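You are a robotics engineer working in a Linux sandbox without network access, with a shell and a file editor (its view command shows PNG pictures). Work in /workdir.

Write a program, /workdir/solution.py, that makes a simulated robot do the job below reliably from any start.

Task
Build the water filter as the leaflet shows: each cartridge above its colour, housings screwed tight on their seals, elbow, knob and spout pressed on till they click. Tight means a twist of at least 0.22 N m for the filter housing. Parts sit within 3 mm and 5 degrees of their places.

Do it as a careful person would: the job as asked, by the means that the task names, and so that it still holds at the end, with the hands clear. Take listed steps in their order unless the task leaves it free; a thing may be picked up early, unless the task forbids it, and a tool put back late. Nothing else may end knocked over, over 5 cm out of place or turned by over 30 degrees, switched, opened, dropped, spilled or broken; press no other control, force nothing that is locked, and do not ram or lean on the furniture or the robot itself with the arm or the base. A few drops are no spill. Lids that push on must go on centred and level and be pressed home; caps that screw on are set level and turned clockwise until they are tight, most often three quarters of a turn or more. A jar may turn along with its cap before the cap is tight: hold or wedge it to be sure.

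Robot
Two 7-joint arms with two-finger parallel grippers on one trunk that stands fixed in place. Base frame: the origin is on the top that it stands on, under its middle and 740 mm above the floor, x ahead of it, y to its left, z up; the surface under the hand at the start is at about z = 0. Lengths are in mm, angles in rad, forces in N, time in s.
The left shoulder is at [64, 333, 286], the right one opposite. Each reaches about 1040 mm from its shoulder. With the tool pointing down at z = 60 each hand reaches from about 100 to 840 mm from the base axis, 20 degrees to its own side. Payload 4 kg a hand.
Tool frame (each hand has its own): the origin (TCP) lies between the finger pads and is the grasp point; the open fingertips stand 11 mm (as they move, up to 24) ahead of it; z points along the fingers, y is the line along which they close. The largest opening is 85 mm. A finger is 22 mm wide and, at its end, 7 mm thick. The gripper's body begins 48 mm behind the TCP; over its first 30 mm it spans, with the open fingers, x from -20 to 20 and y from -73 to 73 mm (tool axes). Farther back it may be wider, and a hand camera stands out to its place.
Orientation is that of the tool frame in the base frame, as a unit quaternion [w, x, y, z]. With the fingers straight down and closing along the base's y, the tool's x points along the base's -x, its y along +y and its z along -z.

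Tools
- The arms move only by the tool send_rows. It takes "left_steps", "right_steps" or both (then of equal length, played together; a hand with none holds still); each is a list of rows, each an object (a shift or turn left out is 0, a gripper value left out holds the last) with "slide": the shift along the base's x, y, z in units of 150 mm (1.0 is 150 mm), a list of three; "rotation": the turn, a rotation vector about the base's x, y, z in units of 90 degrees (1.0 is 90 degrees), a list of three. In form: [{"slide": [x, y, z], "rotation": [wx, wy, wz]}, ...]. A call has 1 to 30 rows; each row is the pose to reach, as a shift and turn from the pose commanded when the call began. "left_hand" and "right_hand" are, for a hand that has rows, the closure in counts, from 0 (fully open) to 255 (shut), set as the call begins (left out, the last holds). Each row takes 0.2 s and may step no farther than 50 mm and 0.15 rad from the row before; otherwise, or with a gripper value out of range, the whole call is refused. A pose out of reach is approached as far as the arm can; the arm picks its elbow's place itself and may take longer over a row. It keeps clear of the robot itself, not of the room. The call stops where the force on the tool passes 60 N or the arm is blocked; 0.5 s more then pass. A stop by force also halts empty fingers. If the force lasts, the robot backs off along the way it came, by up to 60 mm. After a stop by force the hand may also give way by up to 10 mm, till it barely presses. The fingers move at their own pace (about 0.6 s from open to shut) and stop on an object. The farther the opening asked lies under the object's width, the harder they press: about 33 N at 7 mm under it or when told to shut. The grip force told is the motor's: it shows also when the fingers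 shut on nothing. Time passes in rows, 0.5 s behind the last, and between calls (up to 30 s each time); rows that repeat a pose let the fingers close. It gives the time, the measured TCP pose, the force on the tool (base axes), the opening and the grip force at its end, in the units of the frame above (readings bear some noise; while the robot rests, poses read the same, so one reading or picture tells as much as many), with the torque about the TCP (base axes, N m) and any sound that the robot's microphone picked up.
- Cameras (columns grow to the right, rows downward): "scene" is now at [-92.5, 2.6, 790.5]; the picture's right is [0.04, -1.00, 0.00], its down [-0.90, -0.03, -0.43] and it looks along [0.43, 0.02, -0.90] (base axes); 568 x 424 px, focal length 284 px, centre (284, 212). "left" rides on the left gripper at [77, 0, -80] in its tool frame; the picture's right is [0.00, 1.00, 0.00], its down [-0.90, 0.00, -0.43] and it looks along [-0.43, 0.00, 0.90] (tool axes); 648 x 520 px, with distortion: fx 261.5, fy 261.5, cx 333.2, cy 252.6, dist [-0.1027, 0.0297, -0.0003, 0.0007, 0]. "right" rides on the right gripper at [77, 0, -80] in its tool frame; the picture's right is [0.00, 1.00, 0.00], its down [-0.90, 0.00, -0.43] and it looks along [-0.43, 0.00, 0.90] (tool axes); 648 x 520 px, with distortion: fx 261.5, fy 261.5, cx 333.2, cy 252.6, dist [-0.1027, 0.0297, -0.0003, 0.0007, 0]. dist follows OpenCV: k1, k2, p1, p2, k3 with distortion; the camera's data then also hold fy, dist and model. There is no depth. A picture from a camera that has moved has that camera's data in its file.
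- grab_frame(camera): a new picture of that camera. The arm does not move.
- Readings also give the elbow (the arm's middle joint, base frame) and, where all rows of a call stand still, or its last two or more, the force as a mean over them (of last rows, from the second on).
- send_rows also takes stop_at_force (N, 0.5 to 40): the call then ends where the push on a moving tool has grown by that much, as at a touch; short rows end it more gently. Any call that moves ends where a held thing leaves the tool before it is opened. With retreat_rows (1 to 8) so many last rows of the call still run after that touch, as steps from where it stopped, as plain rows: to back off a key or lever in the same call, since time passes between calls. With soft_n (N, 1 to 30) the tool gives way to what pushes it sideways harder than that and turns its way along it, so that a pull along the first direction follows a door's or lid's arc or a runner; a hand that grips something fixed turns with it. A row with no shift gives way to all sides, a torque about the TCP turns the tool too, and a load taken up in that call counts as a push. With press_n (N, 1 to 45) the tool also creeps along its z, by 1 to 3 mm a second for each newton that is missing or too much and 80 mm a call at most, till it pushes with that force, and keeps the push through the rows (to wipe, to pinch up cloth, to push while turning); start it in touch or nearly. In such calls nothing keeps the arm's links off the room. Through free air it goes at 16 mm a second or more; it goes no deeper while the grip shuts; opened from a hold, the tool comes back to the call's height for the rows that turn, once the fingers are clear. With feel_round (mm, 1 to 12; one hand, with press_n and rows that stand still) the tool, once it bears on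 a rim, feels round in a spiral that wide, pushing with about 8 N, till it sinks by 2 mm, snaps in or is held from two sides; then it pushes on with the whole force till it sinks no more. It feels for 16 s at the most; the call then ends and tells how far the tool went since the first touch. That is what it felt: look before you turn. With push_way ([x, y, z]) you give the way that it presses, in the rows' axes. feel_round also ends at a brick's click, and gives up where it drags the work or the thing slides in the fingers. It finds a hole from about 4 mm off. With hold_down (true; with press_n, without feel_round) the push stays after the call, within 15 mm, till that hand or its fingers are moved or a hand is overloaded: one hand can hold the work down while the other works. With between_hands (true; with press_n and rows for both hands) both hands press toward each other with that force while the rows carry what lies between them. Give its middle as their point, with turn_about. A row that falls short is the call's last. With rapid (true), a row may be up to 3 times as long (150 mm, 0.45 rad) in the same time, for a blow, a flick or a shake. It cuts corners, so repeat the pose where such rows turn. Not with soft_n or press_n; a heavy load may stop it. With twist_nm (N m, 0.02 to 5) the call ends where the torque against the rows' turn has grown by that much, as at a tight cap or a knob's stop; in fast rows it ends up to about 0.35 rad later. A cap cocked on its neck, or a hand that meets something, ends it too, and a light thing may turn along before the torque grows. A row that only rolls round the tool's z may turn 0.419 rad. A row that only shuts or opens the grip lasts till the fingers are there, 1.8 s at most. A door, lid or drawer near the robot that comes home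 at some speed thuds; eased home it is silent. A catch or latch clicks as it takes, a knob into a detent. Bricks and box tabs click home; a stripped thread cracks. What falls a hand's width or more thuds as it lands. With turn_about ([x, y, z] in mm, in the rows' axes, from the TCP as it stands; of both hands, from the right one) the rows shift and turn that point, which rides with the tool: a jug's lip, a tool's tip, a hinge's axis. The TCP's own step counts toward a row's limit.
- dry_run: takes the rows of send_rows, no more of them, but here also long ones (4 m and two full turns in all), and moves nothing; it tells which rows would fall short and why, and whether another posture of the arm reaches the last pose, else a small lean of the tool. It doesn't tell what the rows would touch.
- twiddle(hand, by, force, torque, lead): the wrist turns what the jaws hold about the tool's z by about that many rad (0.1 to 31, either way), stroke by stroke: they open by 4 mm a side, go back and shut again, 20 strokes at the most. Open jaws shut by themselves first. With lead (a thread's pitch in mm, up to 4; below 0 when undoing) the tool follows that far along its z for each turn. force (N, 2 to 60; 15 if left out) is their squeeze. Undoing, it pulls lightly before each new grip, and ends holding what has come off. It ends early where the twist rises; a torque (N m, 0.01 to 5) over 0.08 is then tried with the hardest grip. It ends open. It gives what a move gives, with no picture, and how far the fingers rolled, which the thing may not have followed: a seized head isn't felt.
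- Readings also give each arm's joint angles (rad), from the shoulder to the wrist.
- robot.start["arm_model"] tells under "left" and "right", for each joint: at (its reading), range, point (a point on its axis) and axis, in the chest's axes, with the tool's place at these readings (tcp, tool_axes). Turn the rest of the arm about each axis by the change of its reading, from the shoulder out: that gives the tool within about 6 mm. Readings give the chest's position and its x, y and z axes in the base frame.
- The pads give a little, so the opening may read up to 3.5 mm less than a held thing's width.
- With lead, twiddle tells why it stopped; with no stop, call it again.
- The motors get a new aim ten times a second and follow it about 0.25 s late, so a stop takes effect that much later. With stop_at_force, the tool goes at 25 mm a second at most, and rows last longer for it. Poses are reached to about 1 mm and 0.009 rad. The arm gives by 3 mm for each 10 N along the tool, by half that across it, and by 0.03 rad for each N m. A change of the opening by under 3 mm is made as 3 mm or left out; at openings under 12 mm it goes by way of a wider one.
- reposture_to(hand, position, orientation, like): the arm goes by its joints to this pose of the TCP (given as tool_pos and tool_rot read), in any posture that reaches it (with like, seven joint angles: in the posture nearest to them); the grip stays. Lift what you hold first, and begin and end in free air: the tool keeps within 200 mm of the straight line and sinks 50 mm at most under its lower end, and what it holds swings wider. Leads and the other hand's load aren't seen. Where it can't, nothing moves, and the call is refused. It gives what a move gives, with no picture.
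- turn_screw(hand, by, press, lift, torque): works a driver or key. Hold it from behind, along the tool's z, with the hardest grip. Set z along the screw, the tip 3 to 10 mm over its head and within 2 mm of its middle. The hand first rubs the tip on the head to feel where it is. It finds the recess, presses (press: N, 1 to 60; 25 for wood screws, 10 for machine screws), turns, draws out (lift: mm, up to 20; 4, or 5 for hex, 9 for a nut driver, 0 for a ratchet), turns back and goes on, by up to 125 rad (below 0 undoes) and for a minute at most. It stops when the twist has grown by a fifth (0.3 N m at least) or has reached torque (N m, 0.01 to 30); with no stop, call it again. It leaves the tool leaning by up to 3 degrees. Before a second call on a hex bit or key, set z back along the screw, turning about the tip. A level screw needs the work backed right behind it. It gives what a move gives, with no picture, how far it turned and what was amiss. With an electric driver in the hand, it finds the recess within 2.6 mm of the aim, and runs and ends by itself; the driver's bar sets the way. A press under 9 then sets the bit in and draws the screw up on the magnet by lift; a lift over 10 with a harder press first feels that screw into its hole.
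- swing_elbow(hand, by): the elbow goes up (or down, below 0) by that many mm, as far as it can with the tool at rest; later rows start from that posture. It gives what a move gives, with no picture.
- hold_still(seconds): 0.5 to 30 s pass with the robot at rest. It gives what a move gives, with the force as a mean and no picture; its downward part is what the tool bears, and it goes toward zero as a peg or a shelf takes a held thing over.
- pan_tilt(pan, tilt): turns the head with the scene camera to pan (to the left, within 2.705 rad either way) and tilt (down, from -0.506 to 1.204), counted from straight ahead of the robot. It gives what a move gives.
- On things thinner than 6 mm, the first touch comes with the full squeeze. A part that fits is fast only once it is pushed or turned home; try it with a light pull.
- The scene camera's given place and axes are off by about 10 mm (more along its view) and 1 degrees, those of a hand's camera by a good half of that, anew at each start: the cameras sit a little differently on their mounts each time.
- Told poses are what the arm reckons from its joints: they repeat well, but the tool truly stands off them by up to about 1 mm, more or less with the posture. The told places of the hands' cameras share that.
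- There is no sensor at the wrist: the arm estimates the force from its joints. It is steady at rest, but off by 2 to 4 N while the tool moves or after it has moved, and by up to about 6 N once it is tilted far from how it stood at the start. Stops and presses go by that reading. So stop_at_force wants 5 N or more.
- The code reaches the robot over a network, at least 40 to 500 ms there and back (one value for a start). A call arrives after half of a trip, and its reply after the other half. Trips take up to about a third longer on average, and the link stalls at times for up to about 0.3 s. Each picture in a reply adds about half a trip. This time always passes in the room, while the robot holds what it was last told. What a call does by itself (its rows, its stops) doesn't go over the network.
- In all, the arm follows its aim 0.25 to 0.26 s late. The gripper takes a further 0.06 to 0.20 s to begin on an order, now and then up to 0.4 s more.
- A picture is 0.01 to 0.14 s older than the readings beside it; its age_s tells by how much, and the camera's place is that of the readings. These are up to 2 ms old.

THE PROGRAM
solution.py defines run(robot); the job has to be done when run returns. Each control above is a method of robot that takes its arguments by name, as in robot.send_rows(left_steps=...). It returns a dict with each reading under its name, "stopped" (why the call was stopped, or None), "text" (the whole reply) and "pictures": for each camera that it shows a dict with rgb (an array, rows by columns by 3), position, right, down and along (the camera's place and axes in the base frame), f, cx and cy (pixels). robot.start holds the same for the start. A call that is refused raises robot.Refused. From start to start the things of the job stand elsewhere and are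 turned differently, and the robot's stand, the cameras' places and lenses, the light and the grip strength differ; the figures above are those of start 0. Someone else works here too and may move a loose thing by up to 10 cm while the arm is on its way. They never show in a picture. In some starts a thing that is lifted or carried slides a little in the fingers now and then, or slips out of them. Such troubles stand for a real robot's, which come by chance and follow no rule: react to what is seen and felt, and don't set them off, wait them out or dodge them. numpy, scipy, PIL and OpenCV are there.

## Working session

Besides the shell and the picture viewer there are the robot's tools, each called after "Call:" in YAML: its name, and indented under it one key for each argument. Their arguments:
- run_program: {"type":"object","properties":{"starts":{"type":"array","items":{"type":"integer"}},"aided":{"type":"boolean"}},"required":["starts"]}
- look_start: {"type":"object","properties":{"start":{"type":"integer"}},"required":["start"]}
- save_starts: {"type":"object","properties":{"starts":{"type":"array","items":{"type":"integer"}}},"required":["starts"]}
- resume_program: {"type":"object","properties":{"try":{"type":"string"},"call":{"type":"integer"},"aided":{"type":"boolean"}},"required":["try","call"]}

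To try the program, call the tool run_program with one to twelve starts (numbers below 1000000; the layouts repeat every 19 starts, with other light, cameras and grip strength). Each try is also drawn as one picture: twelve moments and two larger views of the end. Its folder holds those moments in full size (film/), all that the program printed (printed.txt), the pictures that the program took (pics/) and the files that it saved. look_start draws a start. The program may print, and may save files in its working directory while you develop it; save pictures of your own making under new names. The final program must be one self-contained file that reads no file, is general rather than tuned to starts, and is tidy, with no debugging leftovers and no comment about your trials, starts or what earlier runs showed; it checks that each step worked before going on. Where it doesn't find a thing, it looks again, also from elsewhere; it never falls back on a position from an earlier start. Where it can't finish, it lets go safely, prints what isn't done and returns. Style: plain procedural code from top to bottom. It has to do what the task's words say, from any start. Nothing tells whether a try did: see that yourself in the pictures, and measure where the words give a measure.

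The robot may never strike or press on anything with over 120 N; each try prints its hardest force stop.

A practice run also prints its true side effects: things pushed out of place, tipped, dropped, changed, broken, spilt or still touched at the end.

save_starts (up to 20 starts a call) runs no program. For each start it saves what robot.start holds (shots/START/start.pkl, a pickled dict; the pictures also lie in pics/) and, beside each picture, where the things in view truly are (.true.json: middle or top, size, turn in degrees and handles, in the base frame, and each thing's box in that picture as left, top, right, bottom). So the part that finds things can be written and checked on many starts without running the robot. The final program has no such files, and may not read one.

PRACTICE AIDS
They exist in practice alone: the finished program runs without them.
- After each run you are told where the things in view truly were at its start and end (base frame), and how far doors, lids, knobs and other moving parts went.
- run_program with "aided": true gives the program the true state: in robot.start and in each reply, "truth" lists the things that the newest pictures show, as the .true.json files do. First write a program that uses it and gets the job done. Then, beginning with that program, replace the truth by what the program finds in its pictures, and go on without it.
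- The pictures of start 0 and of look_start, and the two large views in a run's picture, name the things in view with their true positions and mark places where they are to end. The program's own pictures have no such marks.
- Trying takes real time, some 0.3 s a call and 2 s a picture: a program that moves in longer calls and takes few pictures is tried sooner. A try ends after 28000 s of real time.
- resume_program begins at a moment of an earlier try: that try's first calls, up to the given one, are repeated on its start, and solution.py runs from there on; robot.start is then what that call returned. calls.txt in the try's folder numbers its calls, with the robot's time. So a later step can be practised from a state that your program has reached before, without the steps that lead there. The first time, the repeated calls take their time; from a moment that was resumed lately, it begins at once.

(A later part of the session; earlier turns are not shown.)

View /tmp/a.png

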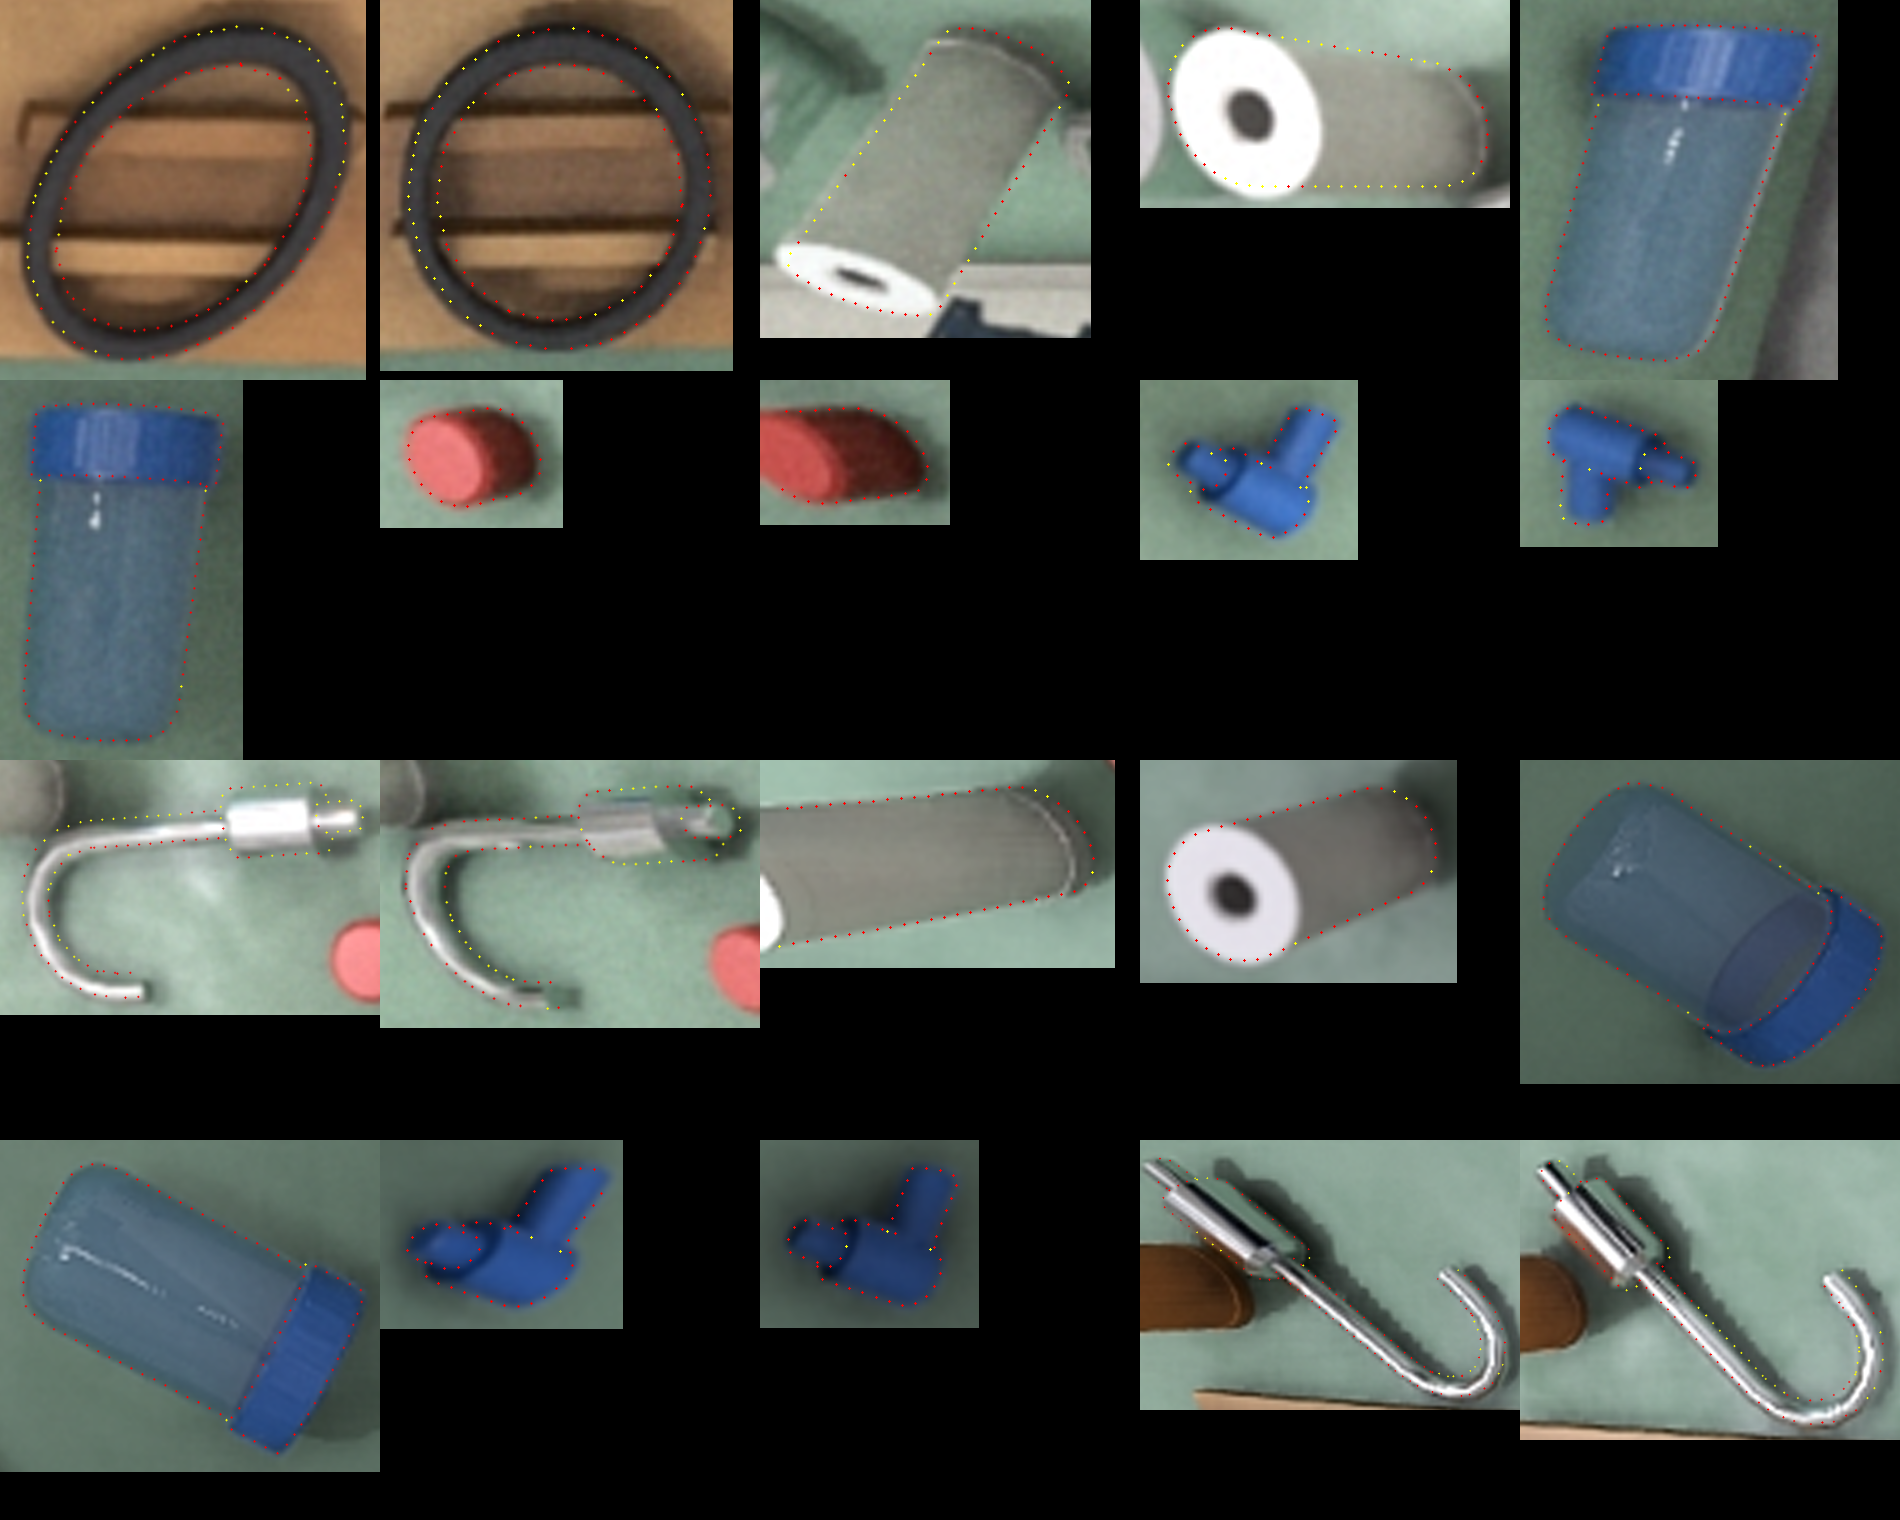

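```bash
cd /workdir; wc -l dev/src/*.py dev/*.py; cat dev/src/10_shapes.py
```

```text
  164 dev/src/10_shapes.py
  400 dev/src/20_arms.py
   96 dev/src/30_pictures.py
  181 dev/src/32_fit.py
  183 dev/src/40_plan.py
   73 dev/aid.py
   67 dev/ba1.py
   31 dev/e1.py
   23 dev/e2.py
   13 dev/e3.py
   18 dev/e4.py
   18 dev/e5.py
   35 dev/e6.py
   70 dev/fing.py
   15 dev/k0.py
   54 dev/lib0.py
   19 dev/mont.py
   61 dev/sf.py
   10 dev/t1.py
   33 dev/t2.py
   58 dev/v0.py
   14 dev/wrap.py
 1636 total
"""Builds the water filter: seals, cartridges, housings, knob, elbow and spout, in the leaflet's order.

Lengths are in mm. A pose is a 4 x 4 matrix. A part's own frame has its origin at the end that goes
down and z up along its axis; x points along the elbow's branch and the spout's hook.
"""
from types import SimpleNamespace

import cv2
import numpy as np
from scipy import ndimage
from scipy.spatial.transform import Rotation

HANDS = ("left", "right")
UP = np.array([0.0, 0.0, 1.0])
S = SimpleNamespace()  # what the robot knows in the current run


class Setback(Exception):
    """A step that did not work and may be tried again."""


# ---------------------------------------------------------------- poses

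def shift(x=0.0, y=0.0, z=0.0):
    pose = np.eye(4)
    pose[:3, 3] = x, y, z
    return pose


def turn(axis, degrees):
    pose = np.eye(4)
    pose[:3, :3] = Rotation.from_euler(axis, degrees, degrees=True).as_matrix()
    return pose


def twist(six):
    """The pose for a shift and a rotation vector, the latter in hundredths of a radian."""
    pose = shift(*six[:3])
    pose[:3, :3] = cv2.Rodrigues(np.asarray(six[3:6], float) / 100)[0]
    return pose


def inverse(pose):
    return np.linalg.inv(pose)


def place(pose, points):
    return points @ np.swapaxes(pose[..., :3, :3], -1, -2) + pose[..., None, :3, 3]


def unit(vector):
    return vector / (np.linalg.norm(vector, axis=-1, keepdims=True) + 1e-12)


def frame_along(origin, axis):
    """A frame with z along the axis and x level."""
    z = unit(np.asarray(axis, float))
    x = unit(np.cross(UP, z)) if abs(z[2]) < 0.999 else unit(np.array([1.0, 0, 0]) - z[0] * z)
    pose = shift(*origin)
    pose[:3, :3] = np.c_[x, np.cross(z, x), z]
    return pose


def heading(vector):
    return np.degrees(np.arctan2(vector[1], vector[0]))


def angle_between(a, b):
    return np.degrees(np.arccos(np.clip(unit(a) @ unit(b), -1, 1)))


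# ---------------------------------------------------------------- shapes

def turned(profile, pose=np.eye(4), sides=40):
    """A convex piece turned from (radius, height) pairs: its hull points and a cylinder round it."""
    a = np.arange(sides) * 2 * np.pi / sides
    points = np.vstack([np.c_[r * np.cos(a), r * np.sin(a), np.full(sides, z)] for r, z in profile])
    radius, (low, high) = max(r for r, _ in profile), (profile[0][1], profile[-1][1])
    return SimpleNamespace(points=place(pose, points), pose=pose @ shift(z=(low + high) / 2),
                           half=np.array([radius, (high - low) / 2]), link=False)


def rod(a, b, radius, sides=20):
    a, b = np.array(a, float), np.array(b, float)
    return turned([(radius, 0), (radius, np.linalg.norm(b - a))], frame_along(a, b - a), sides)


def rim(x, y, z, radius):
    return turned([(radius, 0)], shift(x, y, z))


def block(low, high, pose=np.eye(4), rounded=0.0):
    corners = np.stack(np.meshgrid(*zip(low, high)), -1).reshape(-1, 3).astype(float)
    middle = corners.mean(0)
    if rounded:
        ball = unit(np.stack(np.meshgrid(*[(0, 1, 2.4)] * 3), -1).reshape(-1, 3)[1:])
        corners = np.vstack([corner + np.sign(corner - middle) * (ball - 1) * rounded for corner in corners])
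    return SimpleNamespace(points=place(pose, corners), pose=pose @ shift(*middle), half=np.subtract(high, low) / 2, link=False)


def chain(points, radius):
    """Rods from point to point, whose ends show no edges."""
    links = [rod(a, b, radius, 16) for a, b in zip(points, points[1:])]
    for link in links:
        link.link = True
    return links


HOOK = [(25.5 - 25.5 * np.cos(a), 0, 97 + 25.5 * np.sin(a)) for a in np.linspace(0, np.pi, 9)]
LOOP = [(24 * np.cos(a), 24 * np.sin(a), 2.5) for a in np.linspace(0, 2 * np.pi, 17)]
SHAPES = {
    "seal": chain(LOOP, 2.5),
    "cartridge": [turned([(16, 0), (16, 80)])],
    "housing": [turned([(27, 0), (27, 18)]), turned([(24.5, 18), (24.5, 82), (22, 89), (16, 92)])],
    "knob": [turned([(13, 0), (13, 21.5), (11.5, 23)])],
    "elbow": [turned([(4, 0), (4.7, 1), (4.7, 13)], sides=20), turned([(8.5, 13), (8.5, 39.5), (6, 42)]),
              rod((0, 0, 32.5), (26, 0, 32.5), 6.4)],
    "spout": [turned([(4, 0), (4.7, 1), (4.7, 13)], sides=20), turned([(11, 13), (11, 43)]),
              *chain([(0, 0, 43), *HOOK, (51, 0, 87)], 4.3)],
}

# The base's frame lies on the table under its middle: x to the back, y towards the inlet.
DECK, NECK_TOP = 34.0, 50.0
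NECKS = (85.0, 0.0, -85.0)
INLET, STEM, OUTLET = (0.0, 143.0), (-24.0, -143.0), (24.0, -145.0)
SHAPES["base"] = [block((-44.3, -164.3, 3), (44.3, 164.3, DECK), rounded=2.2),
                  *[rod((0, y, DECK), (0, y, NECK_TOP), 21.4, 40) for y in NECKS],
                  *[rod((*spot, DECK), (*spot, NECK_TOP), 11.7, 40) for spot in (INLET, OUTLET)],
                  rod((*STEM, 37), (*STEM, NECK_TOP), 3.4)]

# The seal board has two rails under each seal, and at each end a socket that a stem can stand in.
STANDS, STAND_TOP, RAIL_TOP, STEM_LENGTH = (150.0, -150.0), 24.0, 16.0, 13.0
SHAPES["board"] = [block((-33.3, -169.4, 0), (33.3, 169.4, 8.5)),
                   *[rod((0, y, 8.5), (0, y, STAND_TOP), 12.8, 40) for y in STANDS],
                   *[block((x - 2.4, y - 30, 8.5), (x + 2.4, y + 30, RAIL_TOP)) for x in (-10.2, 10.2) for y in NECKS]]

# The rims of holes, which show in pictures besides the outlines.
RIMS = {
    "base": [rim(*INLET, NECK_TOP, 5.6), rim(*OUTLET, NECK_TOP, 6.5), *[rim(0, y, NECK_TOP, 17.9) for y in NECKS]],
    "board": [rim(0, y, STAND_TOP, 5.4) for y in STANDS],
}


def depth_field(piece, pose, points):
    """The signed distance of the points from a piece of a thing that has this pose."""
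    own = pose @ piece.pose
    local = (points - own[:3, 3]) @ own[:3, :3]
    if len(piece.half) == 2:
        local = np.stack([np.hypot(local[..., 0], local[..., 1]), local[..., 2]], -1)
    out = np.abs(local) - piece.half
    return np.linalg.norm(np.maximum(out, 0), axis=-1) + np.minimum(out.max(-1), 0)


def balls_of(kind):
    """Spheres (x, y, z, radius) that roughly fill a part."""
    balls = []
    for piece in SHAPES[kind]:
        radius, half = piece.half
        reach = max(half - 0.6 * radius, 0)
        for z in np.linspace(-reach, reach, int(2 * reach / radius) + 2):
            balls.append([*place(piece.pose, np.array([[0, 0, z]]))[0], radius])
    return np.array(balls)
```

```bash
cd /workdir; cat dev/src/20_arms.py
```

```text
# ---------------------------------------------------------------- the arms

OPEN = 85.0
TRUNK = [rod((0, 0, 0), (0, 0, 90), 50), block((-100, -27, 86), (73, 27, 110)),
         rod((0, 0, 100), (-110, 0, 760), 32), rod((-110, 0, 700), (-110, 0, 900), 100),
         *[rod((60, y, 0), (60, y, 330), 54) for y in (330, -330)]]
BESIDE = {hand: [rod((60, y, 250), (60, y, 1000), 72)] for hand, y in zip(HANDS, (-330, 330))}  # the other arm, parked


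def tip_reach(width):
    """How far the fingertips stand ahead of the tool's origin at an opening."""
    return np.sqrt(57.15 ** 2 - (width / 2 - 4.9) ** 2) - 32


def finger_balls(width):
    """Spheres in the tool's frame that fill both fingers with their links."""
    y, z = width / 2, tip_reach(width)
    one = [(x, y + t, z, 0) for x in (-11, 11) for t in (0, 7)]
    one += [(x, y + 3.5, z - d, 3.5) for x in (-7.5, 0, 7.5) for d in (3.5, 12, 22, 33)]
    one += [(0, y + 8, z - d, 7) for d in (12, 22, 32)]
    one += [(x, y + t, z - d, 9) for x in (-7, 7) for t, d in ((9, 44), (24, 50))]
    one += [(x, (y + 24) * (1 - k) + 60 * k, (z - 50) * (1 - k) - 82 * k, 10) for x in (-6, 6) for k in (0.5, 1)]
    one += [(x, (y + 9) / 2 + 6, (z - 44) / 2 - 38, 9) for x in (-11, 11)]
    one = np.array(one)
    return np.vstack([one, one * [1, -1, 1, 1]])


HAND_BALLS = np.array([(0, y, -64, 17) for y in (-16, 0, 16)] + [(0, y, -86, 21) for y in (-25, 25)]
                      + [(0, 0, z, 41) for z in (-120, -155, -190, -225, -260)]
                      + [(-43, y, z, 17) for y in (-7, 7) for z in (-93, -106)]
                      + [(80, 0, -97, 26), (50, 0, -112, 12)] + [(60, y, -153, 21) for y in (-28, 0, 28)], float)


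def hand_balls(width):
    return np.vstack([finger_balls(width), HAND_BALLS])


def learn_arm(model, chest):
    axes = unit(np.array(model["axis"], float))
    cross = np.array([np.cross(np.eye(3), axis) for axis in axes])
    tool = shift(*(np.array(model["tcp"]) + chest))
    tool[:3, :3] = Rotation.from_matrix(np.array(model["tool_axes"]).T).as_matrix()
    return SimpleNamespace(at=np.array(model["at"]), axes=axes, cross=cross, tool=tool,
                           points=np.array(model["point"]) + chest, limits=np.array(model["range"]))


def forward(hand, joints):
    """Tool poses, joint places and joint axes for rows of joint angles."""
    arm = S.arms[hand]
    change = np.atleast_2d(joints) - arm.at
    pose = np.tile(np.eye(4), (len(change), 1, 1))
    points, axes = [], []
    for i, (k, point) in enumerate(zip(arm.cross, arm.points)):
        points.append(pose[:, :3, :3] @ point + pose[:, :3, 3])
        axes.append(pose[:, :3, :3] @ arm.axes[i])
        a = change[:, i, None, None]
        step = np.eye(3) + np.sin(a) * k + (1 - np.cos(a)) * (k @ k)
        pose[:, :3, :3] = pose[:, :3, :3] @ step
        pose[:, :3, 3] = points[-1] - pose[:, :3, :3] @ point
    return pose @ arm.tool, np.stack(points, 1), np.stack(axes, 1)


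def converge(hand, joints, goals, rounds):
    """Moves rows of joint angles the least way to the goal poses; also gives what is left, in mm."""
    for k in range(rounds + 1):
        tool, points, axes = forward(hand, joints)
        spin = 0.5 * np.cross(tool[:, :3, :3], goals[..., :3, :3], axis=-2).sum(-1)
        error = np.c_[(goals[..., :3, 3] - tool[:, :3, 3]) / 1000, spin]
        if k == rounds:
            return joints, np.linalg.norm(error, axis=1) * 1000
        jac = np.concatenate([np.cross(axes, tool[:, None, :3, 3] - points) / 1000, axes], 2)
        gain = np.linalg.solve(np.swapaxes(jac, 1, 2) @ jac + 1e-5 * np.eye(6), error[..., None])
        joints = joints + np.clip((jac @ gain)[..., 0], -0.3, 0.3)


def zyz_angles(rot):
    """Both sets of z-y-z angles of rotation matrices."""
    first = np.stack([np.arctan2(rot[..., 1, 2], rot[..., 0, 2]), np.arccos(np.clip(rot[..., 2, 2], -1, 1)),
                      np.arctan2(rot[..., 2, 1], -rot[..., 2, 0])], -1)
    second = np.stack([first[..., 0] + np.pi, -first[..., 1], first[..., 2] + np.pi], -1)
    return first, second


def postures(hand, goals):
    """Joint angles that reach the goal poses with the elbow swung to several places, and their goals' numbers."""
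    tool, points, axes = (v[0] for v in forward(hand, np.zeros(7)))
    shoulder = np.r_[points[0, :2], points[1, 2]]
    upper, fore, reach = np.diff([points[1, 2], points[3, 2], points[5, 2], tool[2, 3]])
    swings = np.radians([0, -20, 20, -40, 40, -62, 62, -85, 85])
    index, swing = np.repeat(np.arange(len(goals)), len(swings)), np.tile(swings, len(goals))[:, None]
    span = goals[index, :3, 3] - reach * goals[index, :3, 2] - shoulder
    far = np.linalg.norm(span, axis=1, keepdims=True)
    keep = (far[:, 0] > 235) & (far[:, 0] < upper + fore - 8)
    index, swing, far, along = index[keep], swing[keep], far[keep], unit(span[keep])
    side = unit(np.cross(UP, along))
    out = np.cross(along, side) * np.cos(swing) + side * np.sin(swing)
    cos = (upper ** 2 + far ** 2 - fore ** 2) / (2 * upper * far)
    z3, y3 = cos * along + np.sqrt(1 - cos ** 2) * out, np.cross(out, along)
    z4 = unit(far * along - upper * z3)
    bend = np.arccos((z3 * z4).sum(1, keepdims=True))
    wrist = np.stack([np.cross(y3, z4), y3, z4], 1) @ goals[index, :3, :3] @ tool[:3, :3].T
    rows = np.vstack([np.c_[a, bend, b] for a in zyz_angles(np.stack([np.cross(y3, z3), y3, z3], 2))
                      for b in zyz_angles(wrist)])
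    rows = (rows * np.sign(axes.sum(1)) + np.pi) % (2 * np.pi) - np.pi
    index = np.tile(index, 4)
    keep = joint_room(hand, rows) > -0.05
    if not keep.any():
        return rows[keep], index[keep]
    rows, left = converge(hand, rows[keep], goals[index[keep]], 4)
    return rows[left < 1], index[keep][left < 1]


def joint_room(hand, joints):
    """How far the nearest joint is from its stop, in rad."""
    limits = S.arms[hand].limits
    return np.minimum(joints - limits[:, 0], limits[:, 1] - joints).min(-1)


def arm_balls(points, axes):
    """Centres and radii of spheres that fill the upper arm and the forearm."""
    k = np.array([0.3, 0.5, 0.7, 0.88])[:, None]
    shoulder, elbow, wrist = points[:, 1, None], points[:, 3, None], points[:, 5, None]
    sides = np.array([-1.0, 1.0])[:, None]
    centres = [shoulder + k * (elbow - shoulder), elbow + 28 * sides * axes[:, 3, None],
               elbow + k * (wrist - elbow), wrist + 20 * sides * axes[:, 5, None]]
    return np.concatenate(centres, 1), np.array([54] * 4 + [52] * 2 + [50, 46, 44, 44] + [42] * 2, float)


def other_hand(hand):
    return HANDS[1 - HANDS.index(hand)]


def tool_pose(hand):
    w, x, y, z = S.read[hand + "_tool_rot"]
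    pose = shift(*S.read[hand + "_tool_pos"])
    pose[:3, :3] = Rotation.from_quat([x, y, z, w]).as_matrix()
    return pose


def joints_of(hand):
    return np.array(S.read[hand + "_joint angles"])


def width_of(hand):
    return S.read[hand + "_grip_width"]


# ---------------------------------------------------------------- keeping clear

FAR = 40.0  # gaps wider than this are all the same
CEILING = 1150.0  # a lamp hangs over the table


def gap_to_pieces(pieces, pose, centres, radii, gap):
    """Lowers the spheres' gaps to their distances from the pieces."""
    corners = place(pose, np.vstack([piece.points for piece in pieces]))
    reach = (radii + FAR)[:, None]
    near = np.flatnonzero(((centres > corners.min(0) - reach) & (centres < corners.max(0) + reach)).all(1))
    if len(near):
        for piece in pieces:
            gap[near] = np.minimum(gap[near], depth_field(piece, pose, centres[near]) - radii[near])


def room_gap(centres, radii, skip=None, table=True):
    """The least gap, for each row of spheres, to the table, the room and all things but the skipped one."""
    shape = centres.shape[:-1]
    centres, radii = centres.reshape(-1, 3), np.broadcast_to(radii, shape).ravel()
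    gap = np.minimum(FAR, np.minimum(S.wall - centres[:, 1], CEILING - centres[:, 2]) - radii)
    if table:
        gap = np.minimum(gap, centres[:, 2] - radii)
    if S.furniture:
        gap_to_pieces(S.furniture, np.eye(4), centres, radii, gap)
    if S.clutter is not None:
        cells = ((centres - S.clutter.origin) / S.clutter.cell).T
        near = np.flatnonzero(((cells >= 0) & (cells <= np.array(S.clutter.field.shape)[:, None] - 1)).all(0))
        gap[near] = np.minimum(gap[near], ndimage.map_coordinates(S.clutter.field, cells[:, near], order=1) - radii[near])
    for thing in S.things:
        if thing is not skip and thing.pose is not None:
            gap_to_pieces(SHAPES[thing.kind], thing.pose, centres, radii, gap)
    return gap.reshape(shape).min(-1)


def trunk_gap(centres, radii, limbs=()):
    """The least gap, for each row of spheres, to the trunk, the arms' feet and these limbs."""
    shape = centres.shape[:-1]
    centres, radii = centres.reshape(-1, 3), np.broadcast_to(radii, shape).ravel()
    gap = np.full(len(radii), FAR)
    for piece in (*TRUNK, *limbs):
        gap_to_pieces([piece], np.eye(4), centres, radii, gap)
    return gap.reshape(shape).min(-1)


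def limbs_of(hand):
    """Rods that cover an arm as it stands now."""
    tool, points, _ = (v[0] for v in forward(hand, joints_of(hand)))
    ends = [*points[[1, 3, 5]], tool[:3, 3]]
    return ([rod(a, b, radius, 6) for a, b, radius in zip(ends, ends[1:], (70, 70, 100))]
            + [rod(point - 70 * UP, point + 70 * UP, 70, 6) for point in ends[:3]])


def limb_gap(hand, joints, others):
    """The least gap of the arm's links, and of the hand to its own upper arm."""
    tool, points, axes = forward(hand, joints)
    centres, radii = arm_balls(points, axes)
    grip = place(tool, HAND_BALLS[:, :3])
    own = np.linalg.norm(grip[:, :, None] - centres[:, None, :4], axis=-1) - HAND_BALLS[:, 3, None] - radii[:4]
    return np.minimum.reduce([room_gap(centres, radii), trunk_gap(centres[:, 1:], radii[1:], others), own.min((1, 2))])


def hand_gap(tools, balls, others):
    centres = place(tools, balls[:, :3])
    return np.minimum(room_gap(centres, balls[:, 3]), trunk_gap(centres, balls[:, 3], others))


def carried_balls(hand):
    """Spheres in the tool's frame for the hand as it is now, with what it holds."""
    balls, held = hand_balls(width_of(hand)), S.held[hand]
    if held:
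        own = balls_of(held.kind)
        balls = np.vstack([balls, np.c_[place(held.in_hand, own[:, :3]), own[:, 3]]])
    return balls


def best_posture(hand, ways, costs, spare=0.15):
    """Picks one of several ways, each a list of tool poses to pass in straight lines, and a posture for it.

    Gives the way's number, the joint angles at its first pose and the total cost, or None.
    """
    ways = np.array(ways)
    rows, index = postures(hand, ways[:, 0])
    if not len(rows):
        return None
    now, score = rows, np.array(costs, float)[index]
    room, gap = joint_room(hand, rows), limb_gap(hand, rows, BESIDE[hand])
    keep = (room > spare) & (gap > 8)
    rows, now, index, score, room, gap = (v[keep] for v in (rows, now, index, score, room, gap))
    bent = np.abs(now[:, 5])
    for leg in range(1, ways.shape[1]):
        if not len(rows):
            return None
        for k in (1 / 3, 2 / 3, 1):
            now, left = converge(hand, now, ways[index, leg - 1] * (1 - k) + ways[index, leg] * k, 2)
            room = np.minimum(room, np.where(left < 2, joint_room(hand, now), -1))
            bent = np.minimum(bent, np.abs(now[:, 5]))
        gap = np.minimum(gap, limb_gap(hand, now, BESIDE[hand]))
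    score = (score + 6 * np.maximum(0.45 - room, 0) + 0.08 * np.maximum(30 - gap, 0) + 5 * np.maximum(0.4 - bent, 0)
             + 0.25 * np.linalg.norm(rows - joints_of(hand), axis=1) + 0.5 * np.abs(rows[:, 1])
             + 1.5 * np.maximum(0.7 - now[:, 3], 0))
    score[(room < spare) | (gap < 8)] = np.inf
    if not len(score) or not np.isfinite(score.min()):
        return None
    best = np.argmin(score)
    return index[best], rows[best], score[best]


# ---------------------------------------------------------------- moving

def call(name, **arguments):
    reply = getattr(S.robot, name)(**arguments)
    S.read.update({key: value for key, value in reply.items() if key != "pictures"})
    return reply


def send(hand, rows, width=None, **options):
    """Sends rows of (shift in mm, rotation vector in rad), with an opening in mm."""
    options[hand + "_steps"] = [{"slide": [float(v) / 150 for v in slide], "rotation": [float(v) * 2 / np.pi for v in spin]}
                                for slide, spin in rows]
    if width is not None:
        options[hand + "_hand"] = int(np.clip(round((OPEN + 0.2 - width) * 3), 0, 255))
    return call("send_rows", **options)


def stand_still(count):
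    return [(np.zeros(3), np.zeros(3))] * count


def glide(hand, goal, step=20.0, **options):
    """Moves the tool in a straight line."""
    now = tool_pose(hand)
    slide, spin = goal[:3, 3] - now[:3, 3], Rotation.from_matrix(goal[:3, :3] @ now[:3, :3].T).as_rotvec()
    count = int(np.clip(np.ceil(max(np.linalg.norm(slide) / step, np.linalg.norm(spin) / 0.1)), 1, 30))
    return send(hand, [(slide * k / count, spin * k / count) for k in range(1, count + 1)], **options)


def set_width(hand, width):
    return send(hand, stand_still(1), width)


def leg_gap(hand, start, end, balls, others):
    """The gaps along a straight way in joint space."""
    count = int(np.abs(end - start).max() / 0.04) + 2
    rows = np.linspace(start, end, count)
    return np.minimum(limb_gap(hand, rows, others), hand_gap(forward(hand, rows)[0], balls, others))


def find_route(hand, start, end):
    """Joint angles to pass between two postures, so that nothing is touched."""
    balls, others = carried_balls(hand), limbs_of(other_hand(hand))
    ends = [leg_gap(hand, q, q, balls, others)[0] for q in (start, end)]

    def free(a, b):
        gaps = leg_gap(hand, a, b, balls, others)
        rows = np.linspace(a, b, len(gaps))
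        need = [gap - 2 + 20 * np.abs(rows - q).max(1) for gap, q in zip(ends, (start, end))]
        return (gaps >= np.minimum.reduce([*need, np.full(len(gaps), 20.0)])).all()

    if free(start, end):
        return [end]
    trees = [[[start]], [[end]]]
    for tree, q in zip(trees, (start, end)):
        pose = forward(hand, q)[0]
        for rise in ((0, 0, 70), (0, -30, 140), (-40, -60, 220)):
            via = converge(hand, q[None], shift(*rise) @ pose, 6)[0][0]
            if joint_room(hand, via) > 0.05 and free(tree[-1][-1], via):
                tree.append(tree[-1] + [via])
    pairs = sorted(((a, b) for a in trees[0] for b in trees[1]), key=lambda pair: len(pair[0]) + len(pair[1]))
    for a, b in pairs[1:]:
        if free(a[-1], b[-1]):
            return a[1:] + b[::-1]
    limits = S.arms[hand].limits
    for attempt in range(400):
        mix = S.dice.random()
        via = start * mix + end * (1 - mix) + S.dice.normal(0, 0.25 + attempt / 400, 7)
        via = np.clip(via, limits[:, 0] + 0.1, limits[:, 1] - 0.1)
        if leg_gap(hand, via, via, balls, others)[0] < 25:
            continue
        links = []
        for tree in trees:
            nearest = sorted(tree, key=lambda path: np.linalg.norm(path[-1] - via) + 0.3 * len(path))[:2]
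            links.append(next((path for path in nearest if free(path[-1], via)), None))
            if links[-1]:
                tree.append(links[-1] + [via])
        if all(links):
            return links[0][1:] + [via] + links[1][::-1]
    raise Setback(f"no clear way for the {hand} arm")


def swing_to(hand, joints, pose=None, depth=0):
    """Goes straight through joint space, in pieces along which the tool stays near a straight line."""
    rows = np.linspace(joints_of(hand), joints, 13)
    tools = forward(hand, rows)[0]
    points = tools[:, :3, 3]
    bulge = np.linalg.norm(points - np.linspace(points[0], points[-1], 13), axis=1).max()
    if bulge < 150 and points[:, 2].min() > points[[0, -1], 2].min() - 30:
        goal = tools[-1] if pose is None else pose
        x, y, z, w = Rotation.from_matrix(goal[:3, :3]).as_quat()
        try:
            reply = call("reposture_to", hand=hand, position=[float(v) for v in goal[:3, 3]],
                         orientation=[float(v) for v in (w, x, y, z)], like=[float(v) for v in joints])
            if reply["stopped"]:
                raise Setback(reply["stopped"])
            return
        except S.robot.Refused as refusal:
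            if depth >= 3:
                raise Setback(str(refusal))
    swing_to(hand, rows[6], None, depth + 1)
    swing_to(hand, joints, pose, depth + 1)


def follow_route(hand, joints, pose=None):
    route = find_route(hand, joints_of(hand), joints)
    for via in route[:-1]:
        swing_to(hand, via)
    swing_to(hand, joints, pose)


def park(hand):
    """Raises an arm upright, out of the other arm's way and out of the head's view."""
    now, limits = joints_of(hand), S.arms[hand].limits
    if forward(hand, now)[1][0, 5, 2] > 930:
        return
    steps = np.linspace(-2.4, 2.4, 9)
    rows = np.array([[now[0] + a, 0.04 * np.sign(now[1]), now[2] + b, 0.6, now[4] + c, bend, now[6]]
                     for a in steps for b in steps[2:-2] for c in steps[2:-2] for bend in (-1.3, 1.3)])
    rows = np.clip(rows, limits[:, 0] + 0.2, limits[:, 1] - 0.2)
    others, tools = limbs_of(other_hand(hand)), forward(hand, rows)[0]
    gap = np.minimum(limb_gap(hand, rows, others), hand_gap(tools, carried_balls(hand), others))
    inward = np.maximum(200 - tools[:, 1, 3] * (1 if hand == "left" else -1), 0)
    cost = np.linalg.norm(rows - now, axis=1) + 0.3 * (FAR - gap) + 0.01 * inward + 0.02 * np.maximum(900 - tools[:, 2, 3], 0)
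    follow_route(hand, rows[np.argmin(cost)])


def travel(hand, joints, pose):
    park(other_hand(hand))
    follow_route(hand, joints, pose)


def go_to_one_of(hand, poses, costs=None):
    """Takes the tool to the best of some poses that is clear, and tells which it was, or None."""
    poses = np.array(poses)
    costs = np.zeros(len(poses)) if costs is None else np.array(costs, float)
    gaps = hand_gap(poses, carried_balls(hand), BESIDE[hand])
    clear = np.flatnonzero(gaps > 15)
    found = len(clear) and best_posture(hand, poses[clear, None], costs[clear] + 0.03 * (FAR - gaps[clear]))
    if not found:
        return None
    travel(hand, found[1], poses[clear[found[0]]])
    return clear[found[0]]
```

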